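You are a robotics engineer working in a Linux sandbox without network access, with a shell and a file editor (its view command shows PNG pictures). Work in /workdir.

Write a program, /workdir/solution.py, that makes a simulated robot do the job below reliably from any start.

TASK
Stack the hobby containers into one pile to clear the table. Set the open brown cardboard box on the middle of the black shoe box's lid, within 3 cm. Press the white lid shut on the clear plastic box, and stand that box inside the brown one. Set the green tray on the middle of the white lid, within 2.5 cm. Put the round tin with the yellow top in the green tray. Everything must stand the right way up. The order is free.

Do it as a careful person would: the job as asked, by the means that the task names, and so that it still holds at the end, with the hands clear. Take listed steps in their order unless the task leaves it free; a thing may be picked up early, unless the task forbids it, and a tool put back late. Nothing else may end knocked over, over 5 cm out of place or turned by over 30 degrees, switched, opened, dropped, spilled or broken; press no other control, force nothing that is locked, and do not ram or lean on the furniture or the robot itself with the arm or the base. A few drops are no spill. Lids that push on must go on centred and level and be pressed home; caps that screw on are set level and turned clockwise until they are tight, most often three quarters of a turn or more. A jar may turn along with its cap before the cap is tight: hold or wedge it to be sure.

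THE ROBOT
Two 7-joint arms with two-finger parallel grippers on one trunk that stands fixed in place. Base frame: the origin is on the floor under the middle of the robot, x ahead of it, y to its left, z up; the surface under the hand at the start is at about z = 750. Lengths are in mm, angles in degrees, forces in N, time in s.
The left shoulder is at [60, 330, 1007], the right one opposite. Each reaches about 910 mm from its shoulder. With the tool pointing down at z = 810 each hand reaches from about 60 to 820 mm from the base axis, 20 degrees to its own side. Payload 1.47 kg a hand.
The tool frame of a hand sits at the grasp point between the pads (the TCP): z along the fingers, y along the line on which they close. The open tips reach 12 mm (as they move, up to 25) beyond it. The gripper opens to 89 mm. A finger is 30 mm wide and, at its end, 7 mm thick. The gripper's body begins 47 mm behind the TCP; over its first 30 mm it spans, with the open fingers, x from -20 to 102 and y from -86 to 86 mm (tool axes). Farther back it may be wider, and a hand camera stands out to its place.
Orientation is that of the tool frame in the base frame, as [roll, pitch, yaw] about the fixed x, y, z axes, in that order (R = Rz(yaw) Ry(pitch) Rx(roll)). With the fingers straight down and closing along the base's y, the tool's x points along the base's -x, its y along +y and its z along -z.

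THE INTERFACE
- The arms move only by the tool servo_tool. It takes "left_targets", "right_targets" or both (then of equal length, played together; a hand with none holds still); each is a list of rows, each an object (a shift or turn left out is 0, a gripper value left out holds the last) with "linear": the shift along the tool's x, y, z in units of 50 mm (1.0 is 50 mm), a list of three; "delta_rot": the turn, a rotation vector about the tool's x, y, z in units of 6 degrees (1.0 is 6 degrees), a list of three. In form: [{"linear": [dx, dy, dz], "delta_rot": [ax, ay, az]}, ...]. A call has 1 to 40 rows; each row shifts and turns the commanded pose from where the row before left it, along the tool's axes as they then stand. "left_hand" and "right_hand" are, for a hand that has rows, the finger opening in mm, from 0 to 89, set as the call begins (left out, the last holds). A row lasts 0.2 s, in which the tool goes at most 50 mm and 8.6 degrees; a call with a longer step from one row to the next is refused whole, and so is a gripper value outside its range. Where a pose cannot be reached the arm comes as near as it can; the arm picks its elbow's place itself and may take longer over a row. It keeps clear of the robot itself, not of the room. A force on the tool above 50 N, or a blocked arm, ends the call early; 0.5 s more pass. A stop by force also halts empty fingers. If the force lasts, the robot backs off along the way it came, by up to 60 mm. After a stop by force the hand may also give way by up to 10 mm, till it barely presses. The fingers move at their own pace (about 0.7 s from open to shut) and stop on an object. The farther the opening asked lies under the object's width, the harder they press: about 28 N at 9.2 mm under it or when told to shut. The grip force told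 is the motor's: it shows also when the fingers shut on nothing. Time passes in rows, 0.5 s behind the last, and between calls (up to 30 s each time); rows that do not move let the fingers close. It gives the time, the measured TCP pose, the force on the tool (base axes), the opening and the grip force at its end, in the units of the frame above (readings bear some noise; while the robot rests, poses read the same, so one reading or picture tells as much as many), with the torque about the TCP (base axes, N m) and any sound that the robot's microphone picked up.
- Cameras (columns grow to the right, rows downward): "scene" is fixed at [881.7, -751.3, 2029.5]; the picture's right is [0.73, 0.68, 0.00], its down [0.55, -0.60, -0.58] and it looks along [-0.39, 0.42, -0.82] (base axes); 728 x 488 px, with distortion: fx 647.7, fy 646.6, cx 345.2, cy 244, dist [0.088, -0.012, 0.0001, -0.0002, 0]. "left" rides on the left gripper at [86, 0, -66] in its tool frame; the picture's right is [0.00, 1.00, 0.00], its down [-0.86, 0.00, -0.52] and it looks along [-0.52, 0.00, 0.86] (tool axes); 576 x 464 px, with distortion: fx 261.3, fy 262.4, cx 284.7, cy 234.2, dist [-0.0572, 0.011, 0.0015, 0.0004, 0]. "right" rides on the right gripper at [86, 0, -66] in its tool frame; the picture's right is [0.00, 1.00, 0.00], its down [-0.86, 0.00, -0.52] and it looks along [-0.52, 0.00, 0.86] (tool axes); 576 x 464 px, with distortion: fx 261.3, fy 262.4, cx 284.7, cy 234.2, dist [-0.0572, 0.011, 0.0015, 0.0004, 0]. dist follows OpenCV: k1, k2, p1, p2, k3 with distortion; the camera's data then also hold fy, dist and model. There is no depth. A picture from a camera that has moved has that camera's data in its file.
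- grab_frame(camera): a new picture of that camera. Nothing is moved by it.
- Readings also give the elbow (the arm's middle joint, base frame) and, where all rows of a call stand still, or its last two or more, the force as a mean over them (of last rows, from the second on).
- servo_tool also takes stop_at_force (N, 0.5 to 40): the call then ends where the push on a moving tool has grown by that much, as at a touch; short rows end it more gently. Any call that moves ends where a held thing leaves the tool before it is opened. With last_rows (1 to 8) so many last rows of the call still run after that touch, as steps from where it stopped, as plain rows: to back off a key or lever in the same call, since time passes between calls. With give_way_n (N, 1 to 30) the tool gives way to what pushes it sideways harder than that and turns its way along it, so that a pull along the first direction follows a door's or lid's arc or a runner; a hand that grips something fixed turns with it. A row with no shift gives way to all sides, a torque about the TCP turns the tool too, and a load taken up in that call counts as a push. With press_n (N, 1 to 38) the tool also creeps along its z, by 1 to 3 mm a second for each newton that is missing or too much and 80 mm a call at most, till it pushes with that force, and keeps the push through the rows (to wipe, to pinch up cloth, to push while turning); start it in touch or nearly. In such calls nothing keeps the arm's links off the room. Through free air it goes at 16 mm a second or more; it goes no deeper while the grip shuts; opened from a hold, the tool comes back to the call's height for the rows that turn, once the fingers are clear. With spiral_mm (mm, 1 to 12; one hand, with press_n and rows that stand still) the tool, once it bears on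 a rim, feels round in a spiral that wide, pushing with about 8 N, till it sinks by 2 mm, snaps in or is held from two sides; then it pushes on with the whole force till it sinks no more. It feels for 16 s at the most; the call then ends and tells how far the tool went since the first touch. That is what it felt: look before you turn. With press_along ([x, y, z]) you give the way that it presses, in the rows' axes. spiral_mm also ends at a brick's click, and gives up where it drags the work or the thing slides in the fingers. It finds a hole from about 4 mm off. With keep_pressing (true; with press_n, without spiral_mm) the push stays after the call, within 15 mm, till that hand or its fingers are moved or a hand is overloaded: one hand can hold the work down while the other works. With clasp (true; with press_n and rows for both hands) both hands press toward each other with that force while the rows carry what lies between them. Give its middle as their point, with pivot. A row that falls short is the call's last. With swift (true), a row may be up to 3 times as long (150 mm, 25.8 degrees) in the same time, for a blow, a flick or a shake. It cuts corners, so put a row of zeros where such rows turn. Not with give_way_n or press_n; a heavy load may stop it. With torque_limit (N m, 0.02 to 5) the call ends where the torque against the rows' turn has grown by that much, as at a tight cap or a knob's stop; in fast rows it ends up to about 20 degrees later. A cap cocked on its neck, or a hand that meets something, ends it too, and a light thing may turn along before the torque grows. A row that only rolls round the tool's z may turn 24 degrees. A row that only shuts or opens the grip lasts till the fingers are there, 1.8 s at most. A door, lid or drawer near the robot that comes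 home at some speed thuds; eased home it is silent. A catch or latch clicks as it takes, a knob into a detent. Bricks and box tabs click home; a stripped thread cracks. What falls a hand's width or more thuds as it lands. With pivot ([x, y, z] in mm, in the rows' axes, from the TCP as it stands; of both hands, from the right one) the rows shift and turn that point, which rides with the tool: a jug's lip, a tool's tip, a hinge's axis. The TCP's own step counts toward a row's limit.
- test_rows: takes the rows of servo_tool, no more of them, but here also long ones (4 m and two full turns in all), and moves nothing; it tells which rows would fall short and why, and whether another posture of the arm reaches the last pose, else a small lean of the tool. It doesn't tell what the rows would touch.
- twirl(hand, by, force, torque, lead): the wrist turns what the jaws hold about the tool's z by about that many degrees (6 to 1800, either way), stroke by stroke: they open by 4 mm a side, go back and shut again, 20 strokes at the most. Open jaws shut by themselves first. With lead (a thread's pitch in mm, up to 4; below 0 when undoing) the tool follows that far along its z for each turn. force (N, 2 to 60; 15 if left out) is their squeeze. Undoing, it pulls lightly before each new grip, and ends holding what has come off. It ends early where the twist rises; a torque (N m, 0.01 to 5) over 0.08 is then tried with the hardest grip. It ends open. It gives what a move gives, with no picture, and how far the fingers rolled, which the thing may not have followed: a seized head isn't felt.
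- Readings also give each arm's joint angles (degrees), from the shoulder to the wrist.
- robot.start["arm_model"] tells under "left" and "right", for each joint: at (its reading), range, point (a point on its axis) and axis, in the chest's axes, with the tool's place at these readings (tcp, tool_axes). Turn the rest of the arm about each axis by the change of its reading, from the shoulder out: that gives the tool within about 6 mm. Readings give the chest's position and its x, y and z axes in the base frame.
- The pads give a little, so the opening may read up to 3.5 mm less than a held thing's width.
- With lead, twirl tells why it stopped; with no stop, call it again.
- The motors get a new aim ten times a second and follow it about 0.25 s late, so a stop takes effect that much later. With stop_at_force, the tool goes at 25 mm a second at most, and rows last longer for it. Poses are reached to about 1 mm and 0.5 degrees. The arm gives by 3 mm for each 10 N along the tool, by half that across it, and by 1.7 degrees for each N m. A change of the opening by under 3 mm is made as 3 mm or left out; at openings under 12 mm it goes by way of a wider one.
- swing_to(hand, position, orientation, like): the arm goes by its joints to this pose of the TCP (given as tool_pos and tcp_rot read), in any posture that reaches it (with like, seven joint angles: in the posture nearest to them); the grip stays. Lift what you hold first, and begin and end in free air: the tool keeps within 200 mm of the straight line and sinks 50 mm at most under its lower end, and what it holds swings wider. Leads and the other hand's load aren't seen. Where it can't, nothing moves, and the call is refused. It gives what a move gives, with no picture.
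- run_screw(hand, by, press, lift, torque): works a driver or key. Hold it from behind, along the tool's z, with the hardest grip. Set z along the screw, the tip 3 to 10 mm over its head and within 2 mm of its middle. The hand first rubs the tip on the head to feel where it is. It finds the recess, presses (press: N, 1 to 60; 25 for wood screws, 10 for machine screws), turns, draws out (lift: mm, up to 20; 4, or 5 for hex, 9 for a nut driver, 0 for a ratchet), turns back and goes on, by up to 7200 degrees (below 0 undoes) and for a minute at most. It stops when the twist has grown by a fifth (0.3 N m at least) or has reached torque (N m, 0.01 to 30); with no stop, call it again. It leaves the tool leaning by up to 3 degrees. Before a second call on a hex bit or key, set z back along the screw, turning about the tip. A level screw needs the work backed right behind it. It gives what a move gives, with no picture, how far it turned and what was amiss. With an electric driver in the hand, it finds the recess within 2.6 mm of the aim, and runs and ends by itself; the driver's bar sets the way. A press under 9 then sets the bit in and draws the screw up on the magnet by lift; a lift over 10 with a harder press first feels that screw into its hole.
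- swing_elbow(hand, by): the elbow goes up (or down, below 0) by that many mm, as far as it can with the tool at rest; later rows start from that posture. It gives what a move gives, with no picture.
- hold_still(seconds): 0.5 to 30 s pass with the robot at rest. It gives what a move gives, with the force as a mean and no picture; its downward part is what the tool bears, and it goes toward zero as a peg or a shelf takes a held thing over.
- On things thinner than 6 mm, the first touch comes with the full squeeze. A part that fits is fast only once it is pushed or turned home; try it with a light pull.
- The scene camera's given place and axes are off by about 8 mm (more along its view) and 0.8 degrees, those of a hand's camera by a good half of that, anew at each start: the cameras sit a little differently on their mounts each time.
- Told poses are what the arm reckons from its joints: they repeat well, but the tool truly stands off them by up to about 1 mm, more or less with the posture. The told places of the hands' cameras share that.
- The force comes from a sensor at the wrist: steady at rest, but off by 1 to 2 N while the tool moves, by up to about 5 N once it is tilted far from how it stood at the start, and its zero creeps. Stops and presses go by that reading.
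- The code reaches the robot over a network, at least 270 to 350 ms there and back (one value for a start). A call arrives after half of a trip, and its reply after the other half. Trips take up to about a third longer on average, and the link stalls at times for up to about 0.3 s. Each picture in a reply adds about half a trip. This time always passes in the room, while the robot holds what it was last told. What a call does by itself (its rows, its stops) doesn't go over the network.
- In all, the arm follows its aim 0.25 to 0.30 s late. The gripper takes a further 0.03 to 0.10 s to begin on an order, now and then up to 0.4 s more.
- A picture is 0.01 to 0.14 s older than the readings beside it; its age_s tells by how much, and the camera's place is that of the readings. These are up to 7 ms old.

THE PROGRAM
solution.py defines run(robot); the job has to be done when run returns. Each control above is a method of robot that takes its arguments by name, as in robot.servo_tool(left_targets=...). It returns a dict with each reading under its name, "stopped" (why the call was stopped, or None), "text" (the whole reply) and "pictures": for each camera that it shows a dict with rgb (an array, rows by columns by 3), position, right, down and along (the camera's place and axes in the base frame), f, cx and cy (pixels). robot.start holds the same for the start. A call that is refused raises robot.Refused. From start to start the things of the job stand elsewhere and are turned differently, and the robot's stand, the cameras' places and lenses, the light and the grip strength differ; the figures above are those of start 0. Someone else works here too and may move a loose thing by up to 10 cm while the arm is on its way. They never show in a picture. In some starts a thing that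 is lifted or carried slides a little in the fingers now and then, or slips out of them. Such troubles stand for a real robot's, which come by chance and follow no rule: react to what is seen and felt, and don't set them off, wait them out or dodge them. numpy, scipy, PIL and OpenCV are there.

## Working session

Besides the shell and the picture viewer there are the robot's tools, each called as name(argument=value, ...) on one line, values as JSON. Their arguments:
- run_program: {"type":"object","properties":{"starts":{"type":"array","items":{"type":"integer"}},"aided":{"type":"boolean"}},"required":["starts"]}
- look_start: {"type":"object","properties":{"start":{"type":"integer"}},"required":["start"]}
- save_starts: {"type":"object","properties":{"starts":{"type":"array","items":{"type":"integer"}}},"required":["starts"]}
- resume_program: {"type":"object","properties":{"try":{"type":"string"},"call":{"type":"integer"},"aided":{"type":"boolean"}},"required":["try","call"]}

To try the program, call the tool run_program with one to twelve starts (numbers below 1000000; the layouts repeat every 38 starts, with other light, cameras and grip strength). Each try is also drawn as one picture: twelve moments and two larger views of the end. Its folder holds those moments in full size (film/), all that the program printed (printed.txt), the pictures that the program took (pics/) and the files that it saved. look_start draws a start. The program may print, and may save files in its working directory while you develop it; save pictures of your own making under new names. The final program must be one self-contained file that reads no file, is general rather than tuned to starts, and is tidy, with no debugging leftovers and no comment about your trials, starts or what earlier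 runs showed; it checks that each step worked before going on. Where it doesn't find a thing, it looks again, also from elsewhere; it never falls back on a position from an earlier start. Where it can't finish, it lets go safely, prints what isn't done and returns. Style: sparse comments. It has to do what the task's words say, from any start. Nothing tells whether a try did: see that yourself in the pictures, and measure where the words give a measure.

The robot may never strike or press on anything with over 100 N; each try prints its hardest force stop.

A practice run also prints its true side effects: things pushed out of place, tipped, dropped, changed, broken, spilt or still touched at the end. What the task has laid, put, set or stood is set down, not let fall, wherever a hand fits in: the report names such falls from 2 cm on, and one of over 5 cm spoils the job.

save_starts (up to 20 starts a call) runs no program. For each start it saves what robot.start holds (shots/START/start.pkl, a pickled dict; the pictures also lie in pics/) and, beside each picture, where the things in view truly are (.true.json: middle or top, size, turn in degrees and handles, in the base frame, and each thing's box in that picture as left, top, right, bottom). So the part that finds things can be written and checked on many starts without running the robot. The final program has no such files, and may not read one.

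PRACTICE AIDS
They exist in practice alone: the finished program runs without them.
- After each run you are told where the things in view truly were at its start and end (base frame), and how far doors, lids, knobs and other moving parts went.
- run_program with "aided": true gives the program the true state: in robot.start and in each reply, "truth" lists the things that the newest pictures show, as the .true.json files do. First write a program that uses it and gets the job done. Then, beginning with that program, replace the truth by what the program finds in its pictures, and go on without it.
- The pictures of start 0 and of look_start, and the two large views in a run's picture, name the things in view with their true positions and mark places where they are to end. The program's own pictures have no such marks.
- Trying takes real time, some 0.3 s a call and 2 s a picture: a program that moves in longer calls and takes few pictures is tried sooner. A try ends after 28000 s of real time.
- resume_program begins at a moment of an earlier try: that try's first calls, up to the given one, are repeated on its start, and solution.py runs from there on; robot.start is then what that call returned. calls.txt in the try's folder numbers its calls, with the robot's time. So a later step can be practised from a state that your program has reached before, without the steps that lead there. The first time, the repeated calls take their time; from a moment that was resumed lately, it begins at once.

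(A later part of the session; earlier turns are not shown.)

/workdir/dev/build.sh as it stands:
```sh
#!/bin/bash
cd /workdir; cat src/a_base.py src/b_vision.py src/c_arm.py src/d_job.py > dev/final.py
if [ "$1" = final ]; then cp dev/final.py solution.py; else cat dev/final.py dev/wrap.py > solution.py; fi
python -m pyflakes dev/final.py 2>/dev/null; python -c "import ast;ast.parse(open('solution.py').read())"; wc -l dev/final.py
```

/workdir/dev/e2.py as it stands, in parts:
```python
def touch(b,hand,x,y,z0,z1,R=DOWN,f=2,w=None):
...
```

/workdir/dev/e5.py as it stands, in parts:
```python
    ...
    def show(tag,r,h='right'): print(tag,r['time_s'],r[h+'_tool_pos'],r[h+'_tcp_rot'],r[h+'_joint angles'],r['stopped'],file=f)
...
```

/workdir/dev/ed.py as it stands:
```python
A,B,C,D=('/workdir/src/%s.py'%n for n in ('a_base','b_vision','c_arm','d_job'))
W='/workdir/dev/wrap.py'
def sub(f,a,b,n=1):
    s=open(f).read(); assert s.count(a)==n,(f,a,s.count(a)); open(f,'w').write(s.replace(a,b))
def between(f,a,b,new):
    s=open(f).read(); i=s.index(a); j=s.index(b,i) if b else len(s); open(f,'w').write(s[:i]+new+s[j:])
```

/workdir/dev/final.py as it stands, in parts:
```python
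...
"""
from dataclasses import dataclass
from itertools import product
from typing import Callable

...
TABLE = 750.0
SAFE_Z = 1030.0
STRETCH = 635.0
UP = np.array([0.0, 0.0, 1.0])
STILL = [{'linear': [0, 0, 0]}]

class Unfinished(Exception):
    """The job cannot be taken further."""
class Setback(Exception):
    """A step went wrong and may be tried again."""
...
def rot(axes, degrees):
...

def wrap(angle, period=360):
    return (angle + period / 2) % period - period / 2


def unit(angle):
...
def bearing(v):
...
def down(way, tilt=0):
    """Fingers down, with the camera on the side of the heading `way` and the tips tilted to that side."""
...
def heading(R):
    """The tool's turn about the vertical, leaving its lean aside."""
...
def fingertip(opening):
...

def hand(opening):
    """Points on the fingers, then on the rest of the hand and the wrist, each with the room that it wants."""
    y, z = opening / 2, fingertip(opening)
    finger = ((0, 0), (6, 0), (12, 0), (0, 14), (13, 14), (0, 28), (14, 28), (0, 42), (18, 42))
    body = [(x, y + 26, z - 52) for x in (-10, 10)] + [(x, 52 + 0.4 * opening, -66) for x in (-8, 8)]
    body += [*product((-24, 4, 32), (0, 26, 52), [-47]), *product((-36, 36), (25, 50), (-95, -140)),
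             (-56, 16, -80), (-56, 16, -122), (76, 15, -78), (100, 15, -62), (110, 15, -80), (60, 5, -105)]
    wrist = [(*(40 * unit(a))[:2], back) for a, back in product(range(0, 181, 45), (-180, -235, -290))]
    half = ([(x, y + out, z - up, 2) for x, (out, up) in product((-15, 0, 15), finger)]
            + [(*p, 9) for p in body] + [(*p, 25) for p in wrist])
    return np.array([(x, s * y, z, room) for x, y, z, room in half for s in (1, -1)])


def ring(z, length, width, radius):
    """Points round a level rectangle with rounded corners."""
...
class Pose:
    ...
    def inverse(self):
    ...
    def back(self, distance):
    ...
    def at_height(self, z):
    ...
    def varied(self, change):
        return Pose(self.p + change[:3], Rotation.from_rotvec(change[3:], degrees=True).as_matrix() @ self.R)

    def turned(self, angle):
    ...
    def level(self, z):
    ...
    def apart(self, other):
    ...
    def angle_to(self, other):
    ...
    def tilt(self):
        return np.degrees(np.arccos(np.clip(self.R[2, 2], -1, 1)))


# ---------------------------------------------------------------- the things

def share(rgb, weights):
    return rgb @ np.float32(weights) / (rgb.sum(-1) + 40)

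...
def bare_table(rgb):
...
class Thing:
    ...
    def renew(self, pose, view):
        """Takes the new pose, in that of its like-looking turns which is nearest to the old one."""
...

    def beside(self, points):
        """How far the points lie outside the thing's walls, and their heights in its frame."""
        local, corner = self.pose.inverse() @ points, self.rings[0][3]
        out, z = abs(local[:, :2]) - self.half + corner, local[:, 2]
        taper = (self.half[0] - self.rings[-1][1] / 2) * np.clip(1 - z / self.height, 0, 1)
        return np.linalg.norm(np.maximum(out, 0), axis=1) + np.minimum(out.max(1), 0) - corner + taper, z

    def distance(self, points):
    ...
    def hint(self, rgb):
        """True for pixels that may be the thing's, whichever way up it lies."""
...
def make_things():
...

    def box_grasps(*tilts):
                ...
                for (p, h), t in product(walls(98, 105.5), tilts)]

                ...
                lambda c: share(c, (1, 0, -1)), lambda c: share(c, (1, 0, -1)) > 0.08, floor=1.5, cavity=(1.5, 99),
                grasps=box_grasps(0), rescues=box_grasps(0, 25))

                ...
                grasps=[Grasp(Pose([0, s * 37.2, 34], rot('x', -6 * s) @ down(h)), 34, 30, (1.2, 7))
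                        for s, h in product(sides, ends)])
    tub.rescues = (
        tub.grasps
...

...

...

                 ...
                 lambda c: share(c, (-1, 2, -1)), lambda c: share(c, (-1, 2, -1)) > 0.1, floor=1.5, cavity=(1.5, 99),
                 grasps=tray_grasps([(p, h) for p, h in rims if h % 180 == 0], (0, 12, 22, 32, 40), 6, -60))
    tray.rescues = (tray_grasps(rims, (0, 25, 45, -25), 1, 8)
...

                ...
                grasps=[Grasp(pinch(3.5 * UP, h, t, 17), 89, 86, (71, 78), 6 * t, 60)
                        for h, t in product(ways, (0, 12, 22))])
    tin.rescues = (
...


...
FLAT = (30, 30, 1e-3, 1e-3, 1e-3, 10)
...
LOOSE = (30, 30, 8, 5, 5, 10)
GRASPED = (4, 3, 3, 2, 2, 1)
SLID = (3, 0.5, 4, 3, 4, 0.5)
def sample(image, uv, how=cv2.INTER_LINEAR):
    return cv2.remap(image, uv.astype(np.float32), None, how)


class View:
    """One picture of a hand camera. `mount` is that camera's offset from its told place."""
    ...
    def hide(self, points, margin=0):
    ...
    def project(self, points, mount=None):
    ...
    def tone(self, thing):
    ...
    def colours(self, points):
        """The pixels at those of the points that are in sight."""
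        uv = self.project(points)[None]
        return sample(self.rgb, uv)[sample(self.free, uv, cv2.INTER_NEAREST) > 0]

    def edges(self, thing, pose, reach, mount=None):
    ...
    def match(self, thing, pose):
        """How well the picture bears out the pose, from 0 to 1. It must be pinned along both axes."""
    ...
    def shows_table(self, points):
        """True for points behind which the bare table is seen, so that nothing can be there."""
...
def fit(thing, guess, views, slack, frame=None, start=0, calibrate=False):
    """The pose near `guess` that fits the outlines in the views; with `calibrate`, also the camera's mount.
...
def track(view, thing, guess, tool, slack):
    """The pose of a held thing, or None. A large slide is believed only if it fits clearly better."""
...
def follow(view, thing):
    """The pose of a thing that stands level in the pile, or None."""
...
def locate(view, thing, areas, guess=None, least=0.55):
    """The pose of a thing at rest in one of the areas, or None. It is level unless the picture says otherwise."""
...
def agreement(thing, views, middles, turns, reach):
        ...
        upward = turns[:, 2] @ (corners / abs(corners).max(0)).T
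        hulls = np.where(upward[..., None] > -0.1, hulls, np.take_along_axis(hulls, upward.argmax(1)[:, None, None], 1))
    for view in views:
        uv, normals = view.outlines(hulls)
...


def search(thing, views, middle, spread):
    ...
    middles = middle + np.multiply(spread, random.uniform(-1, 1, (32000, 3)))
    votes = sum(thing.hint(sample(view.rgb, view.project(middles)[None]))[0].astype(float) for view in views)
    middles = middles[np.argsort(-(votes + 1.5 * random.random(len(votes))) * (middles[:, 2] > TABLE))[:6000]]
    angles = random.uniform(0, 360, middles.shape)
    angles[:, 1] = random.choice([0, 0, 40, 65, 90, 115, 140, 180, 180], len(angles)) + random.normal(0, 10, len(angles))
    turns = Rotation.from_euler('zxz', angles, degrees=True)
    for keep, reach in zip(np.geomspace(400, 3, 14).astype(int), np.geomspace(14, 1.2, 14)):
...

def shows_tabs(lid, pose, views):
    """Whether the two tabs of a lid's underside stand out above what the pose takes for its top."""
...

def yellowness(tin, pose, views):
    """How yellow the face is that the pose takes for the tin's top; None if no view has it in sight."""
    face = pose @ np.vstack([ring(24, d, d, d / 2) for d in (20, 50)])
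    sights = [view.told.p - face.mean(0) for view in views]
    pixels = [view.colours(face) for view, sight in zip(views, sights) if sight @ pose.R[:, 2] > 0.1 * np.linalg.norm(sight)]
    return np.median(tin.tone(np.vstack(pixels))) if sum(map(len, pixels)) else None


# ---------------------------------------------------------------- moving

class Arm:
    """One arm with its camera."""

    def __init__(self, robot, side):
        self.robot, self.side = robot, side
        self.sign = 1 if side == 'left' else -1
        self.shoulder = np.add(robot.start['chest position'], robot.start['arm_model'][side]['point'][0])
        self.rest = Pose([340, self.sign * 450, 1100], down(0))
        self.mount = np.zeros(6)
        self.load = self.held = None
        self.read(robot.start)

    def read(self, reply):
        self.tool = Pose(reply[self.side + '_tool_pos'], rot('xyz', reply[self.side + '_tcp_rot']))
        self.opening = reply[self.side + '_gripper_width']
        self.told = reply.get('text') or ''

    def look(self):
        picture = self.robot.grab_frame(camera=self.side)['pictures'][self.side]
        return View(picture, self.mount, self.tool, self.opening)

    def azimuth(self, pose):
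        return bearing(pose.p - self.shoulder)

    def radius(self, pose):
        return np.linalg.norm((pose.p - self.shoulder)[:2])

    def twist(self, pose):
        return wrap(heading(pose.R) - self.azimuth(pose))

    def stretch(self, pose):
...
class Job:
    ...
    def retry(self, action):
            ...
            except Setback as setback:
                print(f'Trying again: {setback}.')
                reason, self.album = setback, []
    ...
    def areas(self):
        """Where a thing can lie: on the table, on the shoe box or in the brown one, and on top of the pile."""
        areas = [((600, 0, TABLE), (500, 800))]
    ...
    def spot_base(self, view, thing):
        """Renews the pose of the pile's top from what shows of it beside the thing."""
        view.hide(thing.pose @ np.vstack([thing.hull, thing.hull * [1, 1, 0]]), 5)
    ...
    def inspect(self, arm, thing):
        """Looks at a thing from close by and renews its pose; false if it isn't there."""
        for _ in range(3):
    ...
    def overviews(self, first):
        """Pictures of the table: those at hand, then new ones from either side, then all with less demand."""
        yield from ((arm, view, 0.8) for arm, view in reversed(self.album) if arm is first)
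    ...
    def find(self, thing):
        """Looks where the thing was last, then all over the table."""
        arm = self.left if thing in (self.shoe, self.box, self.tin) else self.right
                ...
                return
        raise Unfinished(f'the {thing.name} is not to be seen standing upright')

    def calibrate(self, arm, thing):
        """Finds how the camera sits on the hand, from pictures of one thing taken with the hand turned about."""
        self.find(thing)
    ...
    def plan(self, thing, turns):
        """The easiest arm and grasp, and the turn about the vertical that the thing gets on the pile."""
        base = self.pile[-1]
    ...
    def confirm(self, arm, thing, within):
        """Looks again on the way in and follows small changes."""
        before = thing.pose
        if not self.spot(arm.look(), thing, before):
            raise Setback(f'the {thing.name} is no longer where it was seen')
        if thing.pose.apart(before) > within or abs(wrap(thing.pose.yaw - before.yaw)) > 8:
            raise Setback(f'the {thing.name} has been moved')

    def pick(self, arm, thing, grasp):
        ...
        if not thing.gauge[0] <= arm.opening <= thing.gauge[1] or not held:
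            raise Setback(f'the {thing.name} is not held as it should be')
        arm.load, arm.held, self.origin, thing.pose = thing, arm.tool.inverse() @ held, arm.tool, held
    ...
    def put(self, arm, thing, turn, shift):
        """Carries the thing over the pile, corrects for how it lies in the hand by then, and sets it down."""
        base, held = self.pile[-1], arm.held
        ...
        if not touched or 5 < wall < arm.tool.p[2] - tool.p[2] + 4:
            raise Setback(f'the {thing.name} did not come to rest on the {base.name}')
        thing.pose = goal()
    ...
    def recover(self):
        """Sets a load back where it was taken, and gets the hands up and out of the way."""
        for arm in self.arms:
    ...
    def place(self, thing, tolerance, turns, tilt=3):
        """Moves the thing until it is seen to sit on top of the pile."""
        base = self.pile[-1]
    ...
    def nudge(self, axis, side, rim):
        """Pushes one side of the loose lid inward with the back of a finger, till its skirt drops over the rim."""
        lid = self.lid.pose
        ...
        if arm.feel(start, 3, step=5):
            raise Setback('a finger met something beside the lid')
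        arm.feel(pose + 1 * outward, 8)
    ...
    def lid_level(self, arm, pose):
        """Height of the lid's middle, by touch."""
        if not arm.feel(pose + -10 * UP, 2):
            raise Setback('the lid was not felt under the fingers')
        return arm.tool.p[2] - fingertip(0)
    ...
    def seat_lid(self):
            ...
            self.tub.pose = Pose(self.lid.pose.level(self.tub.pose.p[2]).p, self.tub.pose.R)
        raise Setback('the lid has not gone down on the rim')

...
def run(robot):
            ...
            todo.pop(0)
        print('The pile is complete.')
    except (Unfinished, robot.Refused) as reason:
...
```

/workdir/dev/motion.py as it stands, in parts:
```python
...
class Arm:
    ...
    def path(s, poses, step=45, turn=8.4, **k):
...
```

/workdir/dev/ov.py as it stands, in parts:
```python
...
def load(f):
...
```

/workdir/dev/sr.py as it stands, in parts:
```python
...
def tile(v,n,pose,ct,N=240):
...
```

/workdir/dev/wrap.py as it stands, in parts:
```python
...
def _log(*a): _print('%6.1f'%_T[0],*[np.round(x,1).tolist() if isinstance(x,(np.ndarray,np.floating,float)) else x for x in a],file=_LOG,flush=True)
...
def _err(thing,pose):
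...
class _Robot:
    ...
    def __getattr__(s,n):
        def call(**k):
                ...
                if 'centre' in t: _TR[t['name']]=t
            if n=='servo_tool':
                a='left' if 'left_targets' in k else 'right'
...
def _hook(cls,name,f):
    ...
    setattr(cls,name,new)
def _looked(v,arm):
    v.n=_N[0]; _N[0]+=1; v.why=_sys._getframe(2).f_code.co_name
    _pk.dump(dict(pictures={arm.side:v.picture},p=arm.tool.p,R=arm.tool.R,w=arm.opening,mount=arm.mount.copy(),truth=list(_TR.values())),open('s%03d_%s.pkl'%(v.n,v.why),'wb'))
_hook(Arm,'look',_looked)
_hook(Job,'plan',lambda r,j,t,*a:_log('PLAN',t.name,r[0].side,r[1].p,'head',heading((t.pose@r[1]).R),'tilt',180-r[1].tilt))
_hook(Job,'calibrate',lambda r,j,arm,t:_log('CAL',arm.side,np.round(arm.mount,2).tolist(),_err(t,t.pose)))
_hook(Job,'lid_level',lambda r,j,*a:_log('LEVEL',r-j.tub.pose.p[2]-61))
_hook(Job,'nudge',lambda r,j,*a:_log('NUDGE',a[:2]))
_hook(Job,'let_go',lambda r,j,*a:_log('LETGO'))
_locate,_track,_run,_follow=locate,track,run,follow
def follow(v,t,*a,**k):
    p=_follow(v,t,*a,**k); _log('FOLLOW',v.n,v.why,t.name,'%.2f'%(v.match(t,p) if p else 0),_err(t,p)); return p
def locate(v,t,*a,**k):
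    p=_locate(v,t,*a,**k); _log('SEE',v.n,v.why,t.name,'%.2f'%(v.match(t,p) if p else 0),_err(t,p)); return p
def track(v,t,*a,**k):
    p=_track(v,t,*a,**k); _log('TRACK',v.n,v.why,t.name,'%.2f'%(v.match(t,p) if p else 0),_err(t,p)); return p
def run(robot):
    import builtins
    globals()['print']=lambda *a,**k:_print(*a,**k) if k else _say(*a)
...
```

```bash
cd /workdir && ls runs | tail -50 && ls runs/031_start30 && sed -n 1,120p dev/src_v1/a_base.py | sed -n 95,120p && sed -n 120,196p dev/src_v1/a_base.py
```

```text
020_start0
021_start0
021_start1
021_start2
021_start3
022_start10
022_start11
022_start12
022_start2
022_start4
022_start5
022_start6
022_start7
022_start8
022_start9
023_start12
023_start13
023_start14
023_start15
023_start16
023_start17
023_start18
023_start19
023_start20
023_start21
023_start22
023_start23
024_start0
024_start10
024_start11
024_start17
024_start2
024_start22
024_start3
025_start2
026_start3
027_start22
028_start2
029_start22
030_start0
031_start24
031_start25
031_start26
031_start27
031_start28
031_start29
031_start30
031_start31
031_start32
031_start33
calls.txt
film
film.png
log.txt
pics
printed.txt
s000_overviews.pkl
s001_inspect.pkl
s002_calibrate.pkl
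s003_calibrate.pkl
s004_calibrate.pkl
s005_calibrate.pkl
s006_overviews.pkl
s007_inspect.pkl
s008_calibrate.pkl
s009_calibrate.pkl
s010_calibrate.pkl
s011_calibrate.pkl
s012_inspect.pkl
s013_inspect.pkl
s014_confirm.pkl
s015_confirm.pkl
s016_pick.pkl
s017_put.pkl
s018_inspect.pkl
s019_inspect.pkl
s020_confirm.pkl
s021_confirm.pkl
s022_pick.pkl
s023_drop.pkl
s024_drop.pkl
s025_drop.pkl
s026_drop.pkl
s027_drop.pkl
s028_drop.pkl
s029_overviews.pkl
s030_overviews.pkl
s031_inspect.pkl
s032_confirm.pkl
s033_confirm.pkl
s034_pick.pkl
s035_drop.pkl
s036_drop.pkl
s037_drop.pkl
s038_drop.pkl
s039_drop.pkl
s040_drop.pkl
s041_inspect.pkl
s042_confirm.pkl
s043_confirm.pkl
s044_pick.pkl
s045_drop.pkl
s046_drop.pkl
s047_drop.pkl
s048_drop.pkl
s049_drop.pkl
s050_drop.pkl
solution.py

    def level(self, z):
        return Pose([*self.p[:2], z], rot('z', self.yaw))

    def apart(self, other):
        return np.linalg.norm((self.p - other.p)[:2])

    def angle_to(self, other):
        return np.degrees(Rotation.from_matrix(self.R.T @ other.R).magnitude())

    @property
    def yaw(self):
        return bearing(self.R[:, 0])

    @property
    def tilt(self):
        return np.degrees(np.arccos(min(self.R[2, 2], 1.0)))


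# ---------------------------------------------------------------- the things

def share(rgb, weights):
    return rgb @ np.float32(weights) / (rgb.sum(-1) + 40)


def paleness(rgb):
def paleness(rgb):
    return rgb.min(-1) / 200


def greyness(rgb):
    return rgb.min(-1) / (rgb.max(-1) + 1)


def bare_table(rgb):
    return share(rgb, (1, 0, -1)) < -0.12


@dataclass(eq=False)
class Thing:
    name: str
    rings: tuple            # (z, length, width, corner radius), the widest near the top first
    height: float
    tone: Callable          # grows from the surroundings into the thing
    colour: Callable        # true for its pixels
    clear: bool = False     # then that holds on the blue table only
    flat: bool = True       # lies level when left to itself
    floor: float = 0.0      # height at which it bears the next thing
    grasps: tuple = ()      # (tool pose in the thing's frame, cost)
    opening: float = 0.0    # of the fingers: coming, squeezing, leaving
    squeeze: float = 0.0
    release: float = 0.0
    gauge: tuple = ()       # range of the opening when it is held
    pose: Pose = None
    view: object = None

    def __post_init__(self):
        self.hull = np.vstack([ring(*r) for r in self.rings])
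        self.half = np.array(self.rings[0][1:3]) / 2
        self.round = self.half[0] == self.half[1]
        self.sight = max(160, 1.7 * np.linalg.norm(self.half))

    def renew(self, pose, view):
        """Takes the new pose, in that of its like-looking turns which is nearest to the old one."""
        turn = wrap(pose.yaw - self.pose.yaw) if self.pose else 0
        self.pose, self.view = pose.turned(-turn if self.round else -180 * round(turn / 180)), view


def pinch(tips, way, tilt=0, beyond=24.5):
    """Tool pose whose fingertips end at `tips`, or with their lower corner at that height."""
    return Pose(np.add(tips, 15 * np.sin(np.radians(tilt)) * UP), down(way, tilt)).back(beyond)


def make_things():
    sides, ends = (1, -1), (0, 180)
    shoe = Thing('black shoe box', ((120, 317, 199, 2), (84, 317, 199, 2), (0, 311, 191, 2)), 120,
                 lambda c: c[..., 2] / -300, lambda c: c.max(-1) < 125, floor=120)
    box = Thing('brown box', ((36, 200.8, 215.4, 0), (0, 200.8, 215.4, 0)), 36,
                lambda c: share(c, (1, 0, -1)), lambda c: share(c, (1, 0, -1)) > 0.08, floor=1.5,
                grasps=[(pinch(rot('z', 90 * k) @ [(98, 105.5)[k % 2], 20 * s, 11.5], 90 * (k + s)), 0)
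                        for k, s in product(range(4), sides)],
                opening=40, release=30, gauge=(0.8, 6))
    # The clear box's wall leans outward, and only a deep pinch along it carries the box level.
    tub = Thing('clear box', ((59.5, 162.4, 90.3, 25.5), (61, 161.4, 89.3, 25.5), (0, 140, 68, 15.5)), 61,
                paleness, lambda c: (greyness(c) > 0.35) & (share(c, (1, 0, -1)) < -0.04), clear=True, floor=60.5,
                grasps=[(Pose([0, s * 37.2, 34], rot('x', -6 * s) @ down(h)), 0) for s, h in product(sides, ends)],
                opening=34, release=30, gauge=(1.2, 7))
    lid = Thing('white lid', ((15.5, 170.2, 98.2, 30), (17, 165.2, 93.2, 27.5), (0.5, 170.2, 98.2, 30)), 17,
                paleness, lambda c: (greyness(c) > 0.78) & (c.min(-1) > 115), flat=False, floor=17,
                grasps=[(pinch([0, s * 42.5, 13.5], h), 0) for s, h in product(sides, ends)],
                opening=26, release=20, gauge=(10, 15))
    tray = Thing('green tray', ((16, 129, 89.2, 0), (0, 129, 89.2, 0)), 16,
                 lambda c: share(c, (-1, 2, -1)), lambda c: share(c, (-1, 2, -1)) > 0.1, floor=1.5,
                 grasps=[(pinch(unit(h) * -t + [0, s * 43.5, 4.5], h, t), 6 * t)
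                         for s, h, t in product(sides, ends, (0, 12, 22, 32, 40))],
                 opening=26, release=20, gauge=(0.8, 6))
    tin = Thing('round tin', ((23.7, 75.8, 75.8, 37.9),), 24,
                lambda c: share(c, (0.6, 0.6, -1.2)), lambda c: share(c, (0.5, 0.5, -1)) > 0.12,
                grasps=[(pinch(3.5 * UP, h, t, 17), 6 * t) for h, t in product(range(0, 360, 15), (0, 12, 22))],
                opening=89, squeeze=60, release=86, gauge=(71, 78))
    return shoe, box, tub, lid, tray, tin
```

View /workdir/start0/pics/000_scene.png

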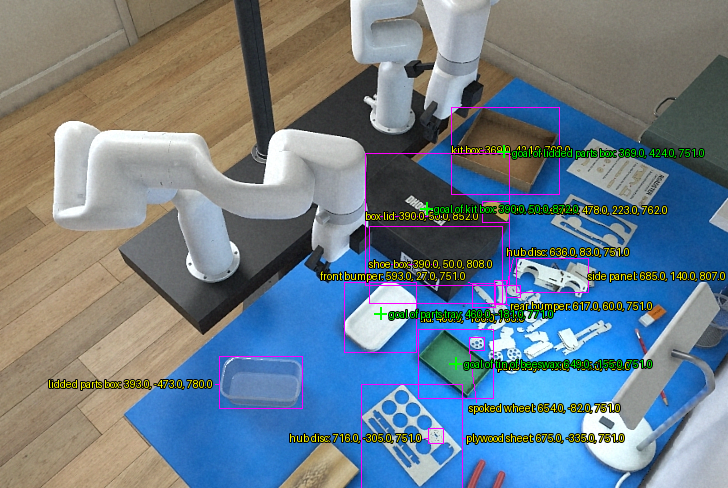

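```bash
cd /workdir && python - <<'E'
import json,glob,collections
n=collections.Counter(); S={}
for f in glob.glob('shots/*/pics/*scene*.true.json')+glob.glob('shots/*/*scene*.true.json'):
    d=json.load(open(f))
    for t in (d if isinstance(d,list) else d.get('things',d.get('truth',[]))):
        n[t['name']]+=1; S.setdefault(t['name'],[]).append((t.get('size'),t.get('centre',t.get('top'))))
for k in n: print(k,n[k],S[k][:3])
E
grep -l "every row is in reach" -r runs/*/log.txt runs/*/printed.txt 2>/dev/null | head -3; sed -n 1,40p dev/sr.py
```

```text
kit box 76 [([200.0, 215.0, 36.0], [332.0, 478.0, 768.0]), ([192.0, 206.0], [332.0, 478.0, 751.0]), ([200.0, 215.0, 36.0], [365.0, 489.0, 768.0])]
box lid 38 [([319.0, 199.0, 36.0], [390.0, 50.0, 852.0]), ([319.0, 199.0, 36.0], [390.0, 50.0, 852.0]), ([319.0, 199.0, 36.0], [390.0, 0.0, 852.0])]
lidded parts box 38 [([162.0, 90.0, 61.0], [424.0, -516.0, 780.0]), ([162.0, 90.0, 61.0], [337.0, -384.0, 780.0]), ([162.0, 90.0, 61.0], [337.0, -623.0, 780.0])]
parts tray 76 [([130.0, 90.0, 16.0], [654.0, -208.0, 758.0]), ([124.0, 84.0], [654.0, -208.0, 751.0]), ([130.0, 90.0, 16.0], [720.0, -213.0, 758.0])]
lid 38 [([170.0, 98.0, 17.0], [460.0, -180.0, 763.0]), ([170.0, 98.0, 17.0], [460.0, -180.0, 763.0]), ([170.0, 98.0, 17.0], [460.0, -230.0, 763.0])]
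tin of beeswax 38 [([75.0, 75.0, 24.0], [499.0, 236.0, 762.0]), ([75.0, 75.0, 24.0], [485.0, 240.0, 762.0]), ([75.0, 75.0, 24.0], [560.0, 200.0, 762.0])]
shoe box 38 [([311.0, 191.0, 116.0], [390.0, 50.0, 808.0]), ([311.0, 191.0, 116.0], [390.0, 50.0, 808.0]), ([311.0, 191.0, 116.0], [390.0, 0.0, 808.0])]
front bumper 32 [([71.0, 16.0, 3.0], [593.0, 27.0, 751.0]), ([71.0, 16.0, 3.0], [593.0, 27.0, 751.0]), ([71.0, 16.0, 3.0], [593.0, -23.0, 751.0])]
rear bumper 29 [([63.0, 21.0, 3.0], [617.0, 60.0, 751.0]), ([63.0, 21.0, 3.0], [617.0, 60.0, 751.0]), ([63.0, 21.0, 3.0], [617.0, 10.0, 751.0])]
side panel 30 [([155.0, 37.0, 3.0], [685.0, 140.0, 807.0]), ([155.0, 37.0, 3.0], [685.0, 140.0, 807.0]), ([155.0, 37.0, 3.0], [685.0, 90.0, 807.0])]
hub disc 47 [([30.0, 30.0, 3.0], [636.0, 83.0, 751.0]), ([30.0, 30.0, 3.0], [644.0, 22.0, 751.0]), ([30.0, 30.0, 3.0], [636.0, 83.0, 751.0])]
plywood sheet 10 [([174.0, 114.0, 3.0], [675.0, -335.0, 751.0]), ([174.0, 114.0, 3.0], [725.0, -335.0, 751.0]), ([174.0, 114.0, 3.0], [675.0, -285.0, 751.0])]
windscreen frame 14 [([72.0, 39.0, 3.0], [685.0, 168.0, 789.0]), ([72.0, 39.0, 3.0], [685.0, 168.0, 789.0]), ([72.0, 39.0, 3.0], [735.0, 118.0, 789.0])]
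steering wheel 6 [([16.0, 16.0, 3.0], [688.0, 154.0, 771.0]), ([16.0, 16.0, 3.0], [738.0, 104.0, 771.0]), ([16.0, 16.0, 3.0], [738.0, 104.0, 771.0])]
dashboard 11 [([43.0, 19.0, 3.0], [666.0, 91.0, 751.0]), ([43.0, 19.0, 3.0], [716.0, 141.0, 751.0]), ([43.0, 19.0, 3.0], [716.0, 141.0, 751.0])]
display base 5 [([190.0, 90.0, 12.0], [605.0, -605.0, 756.0]), ([190.0, 90.0, 12.0], [655.0, -555.0, 756.0]), ([190.0, 90.0, 12.0], [655.0, -555.0, 756.0])]
axle bar 12 [([65.0, 13.0, 3.0], [633.0, -70.0, 751.0]), ([65.0, 13.0, 3.0], [683.0, 30.0, 751.0]), ([65.0, 13.0, 3.0], [633.0, 30.0, 751.0])]
spoked wheel 6 [([31.0, 31.0, 3.0], [704.0, -82.0, 751.0]), ([31.0, 31.0, 3.0], [654.0, -32.0, 751.0]), ([31.0, 31.0, 3.0], [704.0, -82.0, 751.0])]
nose panel 2 [([58.0, 16.0, 3.0], [712.0, -10.0, 751.0]), ([58.0, 16.0, 3.0], [662.0, -10.0, 751.0])]
runs/007_start1/log.txt
runs/030_start0/log.txt
import sys; sys.path.insert(0,'/workdir/dev')
from ov import *
from final import *
import time,glob,re
def chroma(c): return c/(c.sum(-1,keepdims=True)+40)
tin=TH['tin']
BODY={n:(t.hull if n!='tin' else np.vstack([ring(23.7,75.8,75.8,37.9),ring(0,75,75,37.5)])) for n,t in TH.items()}
def contrast(n,a,b):
    t=TH[n]
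    if n=='tin':
        own=lambda c:(share(c,(1,0,-1))>0.03)*np.float32(1)
        d=np.minimum(1,abs(a-b).sum(-1)/((a+b).sum(-1)+40)/0.1)
        return d*(0.3+0.7*own(a))*np.where(a[...,0]>b[...,0],1,0.4)
    d=np.clip((t.tone(a)-t.tone(b))/0.1,-1,1)
    return d*(1 if t.clear else 0.15+0.85*t.colour(a))
DIRS=np.array([unit(a)[:2] for a in np.linspace(0,360,25)],np.float32)
def outline(view,pts,M=48):
    uv=view.project(pts).astype(np.float32)
    loop=np.take_along_axis(uv,(uv@DIRS.T).argmax(1)[...,None],1)
    length=np.cumsum(np.linalg.norm(np.diff(loop,axis=1,prepend=loop[:,:1]),axis=2)+1e-3,1)
    rows=2*np.arange(len(loop))[:,None]
    at=rows+(np.arange(M)+0.5)/M; known=(rows+length/length[:,-1:]).ravel()
    here,ahead=(np.dstack([np.interp(at+d,known,c.ravel()) for c in np.moveaxis(loop,2,0)]) for d in (0,0.002))
    along=ahead-here; along/=np.linalg.norm(along,axis=2,keepdims=True)+1e-9
    return here,along[...,::-1]*[1,-1]
def score(n,views,c,R,reach):
    t=TH[n]; hull=(BODY[n]-[0,0,t.height/2])[::1 if len(BODY[n])<20 else 2]
    pts=c[:,None]+hull@R.as_matrix().transpose(0,2,1); tot=0
    for v in views:
        shapes=[pts]
        if n=='tin':
            lit=R.as_matrix()[:,2]@(hull/abs(hull).max(0)).T
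            top=np.take_along_axis(pts,lit.argmax(1)[:,None,None],1)
            shapes=[np.where(lit[...,None]>-0.1,pts,top)]
        for shape in shapes:
            uv,out=outline(v,shape)
            d=(reach*260/v.rays(c)[1])[:,None,None].clip(1.2,None)
            seen=sample(v.free,uv,cv2.INTER_NEAREST)
            tot=tot+(contrast(n,sample(v.rgb,uv-d*out),sample(v.rgb,uv+d*out))*seen+0.2*(1-seen)).mean(1)/len(shapes)
    return tot/len(views)-0.03*np.maximum(0,TABLE-3-pts[...,2].min(1))
```

```bash
cd /workdir && cat > dev/p2.py <<'E'
import sys; sys.path.insert(0,'/workdir/dev')
from ed import *
# ---- base
sub(A,"from dataclasses import dataclass\n","from dataclasses import dataclass\nfrom functools import lru_cache\n")
sub(A,"STRETCH = 635.0\n","STRETCH = 635.0\nFINGER_POINTS = 54\n")
sub(A,"def hand(opening):","@lru_cache\ndef hand(opening):")
sub(A,'''def wrap(angle''','''def about(axis, degrees):
    return Rotation.from_rotvec(np.multiply(axis, degrees), degrees=True).as_matrix()


def wrap(angle''')
sub(A,"return Pose(self.p + change[:3], Rotation.from_rotvec(change[3:], degrees=True).as_matrix() @ self.R)",
      "return Pose(self.p + change[:3], about(change[3:], 1) @ self.R)")
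sub(A,'''        return np.degrees(np.arccos(np.clip(self.R[2, 2], -1, 1)))
''','''        return np.degrees(np.arccos(np.clip(self.R[2, 2], -1, 1)))

    @property
    def lean(self):
        """Of a tool, from pointing straight down."""
        return 180 - self.tilt
''')
sub(A,'''    pose: Pose = None
    view: object = None
    astray: bool = False    # may lie anywhere, any way up
    placed: bool = False
''','''    task: str = ''
    tolerance: float = 0.0  # from the middle of the thing below
    turns: tuple = (0, 180)
    pose: Pose = None
    view: object = None
    placed: bool = False    # has been set down on the pile by hand
    astray: bool = False    # may lie anywhere, any way up
    misses: int = 0         # failures to take it, in a row
''')
sub(A,'''    def beside(self, points):''','''    def setback(self, what, missed=False):
        self.astray, self.placed = True, False
        self.misses += missed
        return Setback(f'the {self.name} {what}')

    @property
    def middle(self):
        return self.pose @ (self.height / 2 * UP)

    def landing(self, grasp):
        """A pose on the table, as near upright as the grasp allows, from which it tips upright if it can."""
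        axis = np.cross(grasp.pose.R[:, 2], -UP) + 1e-3 * grasp.pose.R[:, 1] * [1, 1, 0]
        axis /= np.linalg.norm(axis)
        foot = (ring(0, *self.rings[-1][1:]) @ np.cross(axis, UP)).max()
        tipping = np.degrees(np.arctan2(foot, self.height / 2))
        shape = grasp.pose @ hand(grasp.release)[:, :3]
        for tilt in (*np.linspace(0, tipping - 10, 9), *[90] * bool(self.round), 180):
            R = about(axis, tilt)
            pose = Pose((TABLE - (self.body @ R[2]).min()) * UP - R @ (self.height / 2 * UP) * [1, 1, 0], R)
            if (pose @ grasp.pose).lean < 68 and ((pose @ shape)[:, 2] - TABLE > hand(0)[:, 3]).all():
                return pose
        return None

    def beside(self, points):''')
sub(A,"grasps=box_grasps(0), rescues=box_grasps(0, 25))","grasps=box_grasps(0), rescues=box_grasps(0, 25),\n                task='set the brown box on the shoe box', tolerance=15, turns=(0, 90, 180, 270))")
sub(A,'''                        for s, h in product(sides, ends)])
    tub.rescues''','''                        for s, h in product(sides, ends)],
                task='stand the clear box in the brown one', tolerance=25)
    tub.rescues''')
sub(A,'''                        for s, h in product(sides, ends)])
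    lid.rescues''','''                        for s, h in product(sides, ends)],
                task='press the white lid shut', tolerance=30)
    lid.rescues''')
sub(A,"(0, 12, 22, 32, 40), 6, -60))","(0, 12, 22, 32, 40), 6, -60),\n                 task='set the green tray on the lid', tolerance=12)")
sub(A,"for h, t in product(ways, (0, 12, 22))])","for h, t in product(ways, (0, 12, 22))],\n                task='put the tin in the tray', tolerance=28, turns=(90, 270))")
# ---- vision
sub(B,'''    return cv2.remap(image, uv.astype(np.float32), None, how)
''','''    values = cv2.remap(image, uv.astype(np.float32).reshape(-1, *uv.shape[-2:]), None, how)
    return values.reshape(uv.shape[:-1] + image.shape[2:])
''')
sub(B,'''        uv = self.project(points)[None]
        return sample(self.rgb, uv)[''','''        uv = self.project(points)
        return sample(self.rgb, uv)[''')
sub(B,'''        uv = self.project(points)[None]
        return (bare_table(sample(self.rgb, uv)) & (sample(self.free, uv, cv2.INTER_NEAREST) > 0))[0]
''','''        uv = self.project(points)
        return bare_table(sample(self.rgb, uv)) & (sample(self.free, uv, cv2.INTER_NEAREST) > 0)
''')
sub(B,"thing.hint(sample(view.rgb, view.project(middles)[None]))[0].astype(float)","thing.hint(sample(view.rgb, view.project(middles))).astype(float)")
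sub(B,'''        hulls = np.where(upward[..., None] > -0.1, hulls, np.take_along_axis(hulls, upward.argmax(1)[:, None, None], 1))
''','''        top = np.take_along_axis(hulls, upward.argmax(1)[:, None, None], 1)
        hulls = np.where(upward[..., None] > -0.1, hulls, top)
''')
sub(B,'''    angles[:, 1] = random.choice([0, 0, 40, 65, 90, 115, 140, 180, 180], len(angles)) + random.normal(0, 10, len(angles))
''','''    angles[:, 1] = random.normal(random.choice([0, 0, 40, 65, 90, 115, 140, 180, 180], len(angles)), 10)
''')
between(B,"def yellowness(",None,'''def yellowness(tin, pose, views):
    """Above zero if the face that the pose takes for the tin's top looks yellow, below if it looks like metal."""
    face = pose @ np.vstack([ring(24, d, d, d / 2) for d in (20, 50)])
    pixels = [view.colours(face) for view in views if (pose.inverse() @ view.told.p)[2] > 50]
    return np.median(tin.tone(np.vstack(pixels))) - 0.14 if sum(map(len, pixels)) else 0.0


class Ground:
    """A map of the table from some views: how much bare room there is, and where something unknown may stand."""

    CELL, CORNER, SHAPE = 5, np.array([150, -900]), (190, 360)

    def __init__(self, views, things):
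        self.views = views
        self.spots = np.dstack([np.indices(self.SHAPE).transpose(1, 2, 0) * self.CELL + self.CORNER,
                                np.full(self.SHAPE, TABLE)])
        known = np.zeros(self.SHAPE, np.uint8)
        for thing in things:
            cv2.fillConvexPoly(known, cv2.convexHull(np.int32(self.cells(thing.pose @ thing.body)[::-1]).T), 1)
        bare = self.empty(self.spots)
        self.room = self.CELL * cv2.distanceTransform(np.uint8(bare & (known == 0)), cv2.DIST_L2, 5)
        self.unknown = ~bare & (cv2.dilate(known, np.ones((5, 5), np.uint8)) == 0)

    def cells(self, points):
        index = np.clip(((points[:, :2] - self.CORNER) / self.CELL).round(), 0, np.subtract(self.SHAPE, 1))
        return tuple(index.astype(int).T)

    def empty(self, points):
        return np.any([view.shows_table(points) for view in self.views], 0)

    def risk(self, points):
        """Grows with the number of low points that may meet something unknown."""
        low = points[(points[:, 2] < TABLE + 110) & self.unknown[self.cells(points)]]
        return np.where(low[:, 2] < TABLE + 25, 8, 1)[~self.empty(low)].sum() if len(low) else 0

    def clearings(self, arm, count=4):
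        """The roomiest bare spots within the arm's easy reach, with their radii."""
        reach = np.linalg.norm((self.spots - arm.shoulder)[..., :2], axis=2)
        merit = self.room - abs(reach - 420) * 0.3 - 2 * np.maximum(0, abs(reach - 420) - 110)
        for _ in range(count):
            best = np.unravel_index(merit.argmax(), self.SHAPE)
            yield self.spots[best], self.room[best]
            merit[np.linalg.norm(self.spots - self.spots[best], axis=2) < 60] = -1e3


''')
E
python dev/p2.py
cat > src/c_arm.py <<'E'
# ---------------------------------------------------------------- moving

class Arm:
    """One arm with its camera."""

    def __init__(self, robot, side):
        self.robot, self.side = robot, side
        self.sign = 1 if side == 'left' else -1
        self.shoulder = np.add(robot.start['chest position'], robot.start['arm_model'][side]['point'][0])
        self.rest = Pose([340, self.sign * 450, 1100], down(0))
        self.mount = np.zeros(6)
        self.grasp = self.load = self.held = None
        self.read(robot.start)

    def read(self, reply):
        self.tool = Pose(reply[self.side + '_tool_pos'], rot('xyz', reply[self.side + '_tcp_rot']))
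        self.opening = reply[self.side + '_gripper_width']
        self.told = reply.get('text') or ''

    def look(self):
        picture = self.robot.grab_frame(camera=self.side)['pictures'][self.side]
        return View(picture, self.mount, self.tool, self.opening)

    def azimuth(self, pose):
        return bearing(pose.p - self.shoulder)

    def radius(self, pose):
        return np.linalg.norm((pose.p - self.shoulder)[:2])

    def twist(self, pose):
        return wrap(heading(pose.R) - self.azimuth(pose))

    def stretch(self, pose):
        """Distance from the shoulder to the nearest place that the wrist's first joint can take."""
        wrist = pose.back(247).p - self.shoulder
        along = wrist @ pose.R[:, 2]
        return np.hypot(np.linalg.norm(wrist - along * pose.R[:, 2]) - 76, along)

    def effort(self, pose):
        twist = abs(self.twist(pose))
        return (0.3 * twist + 10 * max(0, twist - 145) + 0.2 * self.radius(pose)
                + 2 * max(0, 300 - self.radius(pose.back(247)))
                + 10 * max(0, self.stretch(pose + 30 * UP) - STRETCH + 5))

    def reachable(self, pose):
        """The pose, shifted toward or away from the shoulder as far as reach demands."""
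        outward = unit(self.azimuth(pose))
        pose = pose + outward * max(0, 260 - self.radius(pose))
        while self.stretch(pose) > STRETCH and self.radius(pose) > 300:
            pose = pose + -4 * outward
        return pose

    def between(self, start, end, step, swing=8.4):
        """Poses along a straight move whose turn goes the way round that keeps the wrist within its range."""
        a, b = (self.azimuth(pose) + self.twist(pose) for pose in (start, end))
        first = rot('z', -a) @ start.R
        lean = Rotation.from_matrix(first.T @ rot('z', -b) @ end.R).as_rotvec(degrees=True)
        turn = abs(b - a) + np.linalg.norm(lean)
        count = int(np.ceil(max(1, np.linalg.norm(end.p - start.p) / step, turn / swing)))
        return [Pose(start.p + t * (end.p - start.p), rot('z', a + t * (b - a)) @ first @ about(lean, t))
                for t in np.arange(1, count + 1) / count]

    def rows(self, poses, step, swing=8.4):
        way = [self.tool]
        for pose in poses:
            way += self.between(way[-1], pose, step, swing)
        return [{'linear': (row.p / 50).tolist(),
                 'delta_rot': (Rotation.from_matrix(row.R).as_rotvec(degrees=True) / 6).tolist()}
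                for row in (start.inverse() @ end for start, end in zip(way, way[1:]))]

    def can_follow(self, poses):
        try:
            reply = self.robot.test_rows(**{self.side + '_targets': self.rows(poses, 250, 32)})
        except self.robot.Refused:
            return False
        return 'every row is in reach' in reply['text']

    def servo(self, rows, opening=None, **options):
        """Plays the rows and gives the reason if they were stopped. Notices a lost load."""
        if opening is not None:
            options[self.side + '_hand'] = float(opening)
        stop = ''
        for i in range(0, len(rows), 40):
            reply = self.robot.servo_tool(**{self.side + '_targets': rows[i:i + 40]}, **options)
            self.read(reply)
            stop = reply['stopped'] or ''
            if stop:
                break
        if self.load and ('left the tool' in stop or self.opening < self.grasp.gauge[0]):
            raise self.unload().setback('slipped out')
        return stop

    def unload(self):
        thing, self.load = self.load, None
        thing.pose = self.tool @ self.held
        return thing

    def at(self, pose, within):
        return np.linalg.norm(self.tool.p - pose.p) < within and self.tool.angle_to(pose) < within / 2

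    def move(self, *poses, step=45, opening=None):
        stop = self.servo(self.rows(poses, step) + STILL, opening)
        if not stop and not self.at(poses[-1], 3):
            stop = self.servo(self.rows(poses[-1:], 15) + STILL, stop_at_force=12)
        if stop or not self.at(poses[-1], 6):
            raise Setback(f'the {self.side} arm did not get through')

    def feel(self, pose, force, step=2):
        """Goes slowly toward the pose; true if something was touched on the way."""
        return bool(self.servo(self.rows([pose], step), stop_at_force=force))

    def press(self, force):
        """Presses along the fingers; true if something snaps."""
        self.servo(STILL * 8, press_n=force)
        return 'snap' in self.told

    def ease_off(self):
        self.servo(self.rows([self.tool.back(30)], 6) + STILL)

    def grip(self, opening):
        self.servo(STILL * 3, opening)

    def let_go(self, distance):
        """Opens the fingers if they were to hold something, and draws them back."""
        if self.load:
            self.unload()
        if self.grasp:
            self.grip(self.grasp.release)
        self.grasp = None
        self.move(self.reachable(self.tool.back(distance)), step=15)

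    def route(self, start, end):
        """Poses that lead above everything on the table."""
        z = max(SAFE_Z + 1.5 * max(0, start.lean - 40, end.lean - 40), min(start.p[2], end.p[2]))
        return [self.reachable(p.at_height(z)) for p in (start, end) if p.p[2] < z and start.apart(end) > 30] + [end]

    def travel(self, pose, opening=None):
        self.move(*self.route(self.tool, self.reachable(pose)), opening=opening)

    @property
    def parked(self):
        return self.at(self.rest, 8)

    def park(self):
        if not self.parked:
            self.travel(self.rest)

    def unfold(self):
        """Swings to the resting place in a posture from which the whole table can be worked."""
        try:
            self.read(self.robot.swing_to(hand=self.side, position=self.rest.p.tolist(), orientation=[180, 0, 0],
                                          like=[0, -20, 0, 110, 0, 90, 0]))
        except self.robot.Refused:
            return False
        return self.parked

    def viewpoint(self, thing, turn=0, farther=0):
        """A pose from which the camera has the whole thing in sight."""
        top = Pose(thing.middle + thing.height / 2 * UP)
        tilt = np.clip((self.radius(top) - 600) / 6, 0, 35)
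        R = down(self.azimuth(top), tilt) @ rot('z', -turn)
        return self.reachable(Pose(top.p, R).back(thing.sight + farther))

    def round_about(self, middle):
        """Poses that show the surroundings of a place from three sides."""
        ways = self.azimuth(middle) + np.array([-90, 0, 90])
        return [Pose(middle.p + 110 * unit(way), down(way)).at_height(1170) for way in ways]

    def lookouts(self):
        """Poses that between them show this arm's part of the table."""
        return [Pose([x, self.sign * y, z], down(self.sign * way, tilt)) for x, y, z, way, tilt in (
            (480, 480, 1200, 90, 0), (560, 250, 1180, 0, 25), (400, 450, 1180, 0, 0),
            (470, 150, 1180, -45, 0), (600, 480, 1150, 10, 25), (640, 150, 1130, -20, 30))]


E
cat > src/d_job.py <<'E'
# ---------------------------------------------------------------- the job

class Job:
    STEPS = 45

    def __init__(self, robot):
        self.left, self.right = self.arms = Arm(robot, 'left'), Arm(robot, 'right')
        self.things = self.shoe, self.box, self.tub, self.lid, self.tray, self.tin = make_things()
        self.pile = []
        self.album = []
        self.failures = []
        self.origin = None
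        self.disturbed = False

    def work(self):
        waiting = [self.right, self.left]
        for _ in range(3):
            waiting = [arm for arm in waiting if not arm.unfold()]
        for _ in range(self.STEPS):
            try:
                self.advance()
            except Setback as setback:
                print(f'Trying again: {setback}.')
                self.album, self.disturbed = [], bool(self.pile)
                self.recover()
            if len(self.pile) == len(self.things):
                return
        raise Unfinished('too many tries')

    def advance(self):
        """Takes the step that the state of things calls for."""
        thing = self.things[len(self.pile)]
        if thing is self.shoe:
            self.prepare()
        elif thing.astray:
            self.rescue(thing)
        elif self.disturbed and not (thing.pose and thing.pose.p[2] > TABLE + 50):
            self.check_top()
        elif thing is self.lid:
            self.close_tub()
        else:
            self.place(thing, 6)
            self.pile.append(thing)

    def use(self, arm):
        for other in self.arms:
            if other is not arm:
                other.park()
        return arm

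    def nearest(self, pose):
        return min(self.arms, key=lambda arm: arm.radius(pose))

    def arm_for(self, thing):
        arm = self.left if thing in (self.shoe, self.box, self.tin) else self.right
        return self.nearest(thing.pose) if thing.pose and thing.pose.p[1] * arm.sign < -150 else arm

    def known(self):
        return [thing for thing in self.things if thing.pose]

    def crowding(self, shape, tools, thing=None, ground=None):
        """A cost for points of the hand that come too near anything but the thing, at these poses of the tool."""
        points, room = np.vstack([tool @ shape[:, :3] for tool in tools]), np.tile(shape[:, 3], len(tools))
        cost = 25 * max(0, (room + TABLE - points[:, 2]).max()) + (ground.risk(points) if ground else 0)
        for other in self.known():
            if other is not thing:
                lack = room - other.distance(points)
                cost += 25 * max(0, lack.max()) + 3 * max(0, (lack + room).max())
        return cost

    # Finding things

    def areas(self):
        """Where a thing can lie: on the table, on the shoe box or in the brown one, and on top of the pile."""
        areas = [((600, 0, TABLE), (500, 800))]
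        for base in dict.fromkeys(self.pile[1:2] + self.pile[-1:]):
            areas.append((base.pose.p + base.floor * UP, (280, 240)))
        return areas

    def spot(self, view, thing, guess=None, least=0.55):
        pose = follow(view, thing) if thing in self.pile else locate(view, thing, self.areas(), guess, least)
        if pose:
            thing.renew(pose, view)
        if pose and thing is self.lid and thing in self.pile:
            self.tub.pose = thing.pose.at_height(self.tub.pose.p[2])
        return pose is not None

    def spot_base(self, view, thing):
        """Renews the pose of the pile's top from what shows of it beside the thing."""
        view.hide(thing.pose @ thing.body, 5)
        return self.spot(view, self.pile[-1])

    def look_from(self, arm, pose):
        while self.crowding(hand(89), [pose]):
            pose = arm.reachable(pose + 15 * UP)
        self.use(arm).travel(pose)
        return arm.look()

    def inspect(self, arm, thing):
        """Looks at a thing from close by and renews its pose; false if it isn't there."""
        for _ in range(3):
            expected = thing.pose
            if not self.spot(self.look_from(arm, arm.viewpoint(thing)), thing, expected):
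                return False
            if np.linalg.norm(thing.pose.p - expected.p) < 45:
                break
        return True

    def overviews(self, first):
        """Pictures of the table: those at hand, then new ones from either side, then all with less demand."""
        yield from ((arm, view, 0.8) for arm, view in reversed(self.album) if arm is first)
        fresh = []
        for arm in sorted(self.arms, key=lambda arm: arm is not first):
            for pose in arm.lookouts():
                fresh.append((arm, self.look_from(arm, pose)))
                self.album = self.album[-5:] + fresh[-1:]
                yield *fresh[-1], 0.8
        yield from ((arm, view, 0.55) for arm, view in fresh)

    def find(self, thing):
        """Looks where the thing was last, then all over the table."""
        if thing.pose and self.inspect(self.arm_for(thing), thing):
            return
        for arm, view, least in self.overviews(self.arm_for(thing)):
            if self.spot(view, thing, least=least) and self.inspect(arm, thing):
                return
        raise Unfinished(f'the {thing.name} is not to be seen')

    def sight(self, thing):
        """Renews the pose of a loose thing, which is astray if it doesn't stand where it was last."""
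        if not thing.pose:
            self.find(thing)
        elif not self.inspect(self.arm_for(thing), thing):
            raise thing.setback('is not where it was', missed=True)

    def calibrate(self, arm, thing):
        """Finds how the camera sits on the hand, from pictures of one thing taken with the hand turned about."""
        self.find(thing)
        views = []
        for turn, farther in ((0, 0), (-110, 0), (0, 170), (110, 0)):
            view = self.look_from(arm, arm.viewpoint(thing, turn, farther))
            if self.spot(view, thing, thing.pose):
                views.append((view, thing.pose))
        if len(views) >= 3:
            middle = Pose(np.mean([pose.p for _, pose in views], 0), views[0][1].R).level(TABLE)
            views = [view for view, _ in views]
            for start in (middle, middle.turned(90)):
                pose, arm.mount[:] = fit(thing, start, views, FLAT, calibrate=True)
                if min(view.match(thing, pose) for view in views) > 0.55:
                    thing.pose = pose
                    return
        arm.mount[:] = 0
        raise Setback(f'the {arm.side} camera\'s pictures of the {thing.name} do not agree')

    def prepare(self):
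        for arm, thing in ((self.right, self.tub), (self.left, self.box)):
            if not arm.mount.any():
                self.calibrate(arm, thing)
        self.find(self.shoe)
        self.pile.append(self.shoe)

    # Picking up and setting down

    def grasp_cost(self, thing, grasp, tools, ground):
        shape, tool = hand(grasp.opening), tools[0]
        body = shape[FINGER_POINTS:]
        failed = sum(np.linalg.norm(tool.p - old.p) + tool.angle_to(old) < 35 for old in self.failures)
        return (grasp.cost + 120 * failed + self.crowding(shape, tools, thing, ground)
                + 25 * max(0, (body[:, 3] - thing.distance(tool @ body[:, :3])).max()))

    def plan(self, thing):
        """The easiest arm and grasp, and the turn about the vertical that the thing gets on the pile."""
        base, ground = self.pile[-1], Ground([thing.view], self.known())
        lengthwise = (self.shoe if base is self.box else base).pose.yaw
        options = []
        for grasp in thing.grasps:
            tool = thing.pose @ grasp.pose
            cost = self.grasp_cost(thing, grasp, [tool], ground)
            for arm, turn in product(self.arms, thing.turns):
                yaw = lengthwise + turn - heading(grasp.pose.R)
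                there = Pose(base.pose.p + base.floor * UP, rot('z', yaw)) @ grasp.pose
                options.append((cost + arm.effort(tool) + arm.effort(there), arm, grasp, yaw - base.pose.yaw))
        return min(options, key=lambda option: option[0])[1:]

    def confirm(self, arm, thing, within):
        """Looks again on the way in and follows small changes."""
        before = thing.pose
        if not self.spot(arm.look(), thing, before):
            raise Setback(f'the {thing.name} is no longer where it was seen')
        if thing.pose.apart(before) > within or abs(wrap(thing.pose.yaw - before.yaw)) > 8:
            raise Setback(f'the {thing.name} has been moved')

    def take(self, arm, thing, grasp):
        """Closes in gently along the fingers, and grips."""
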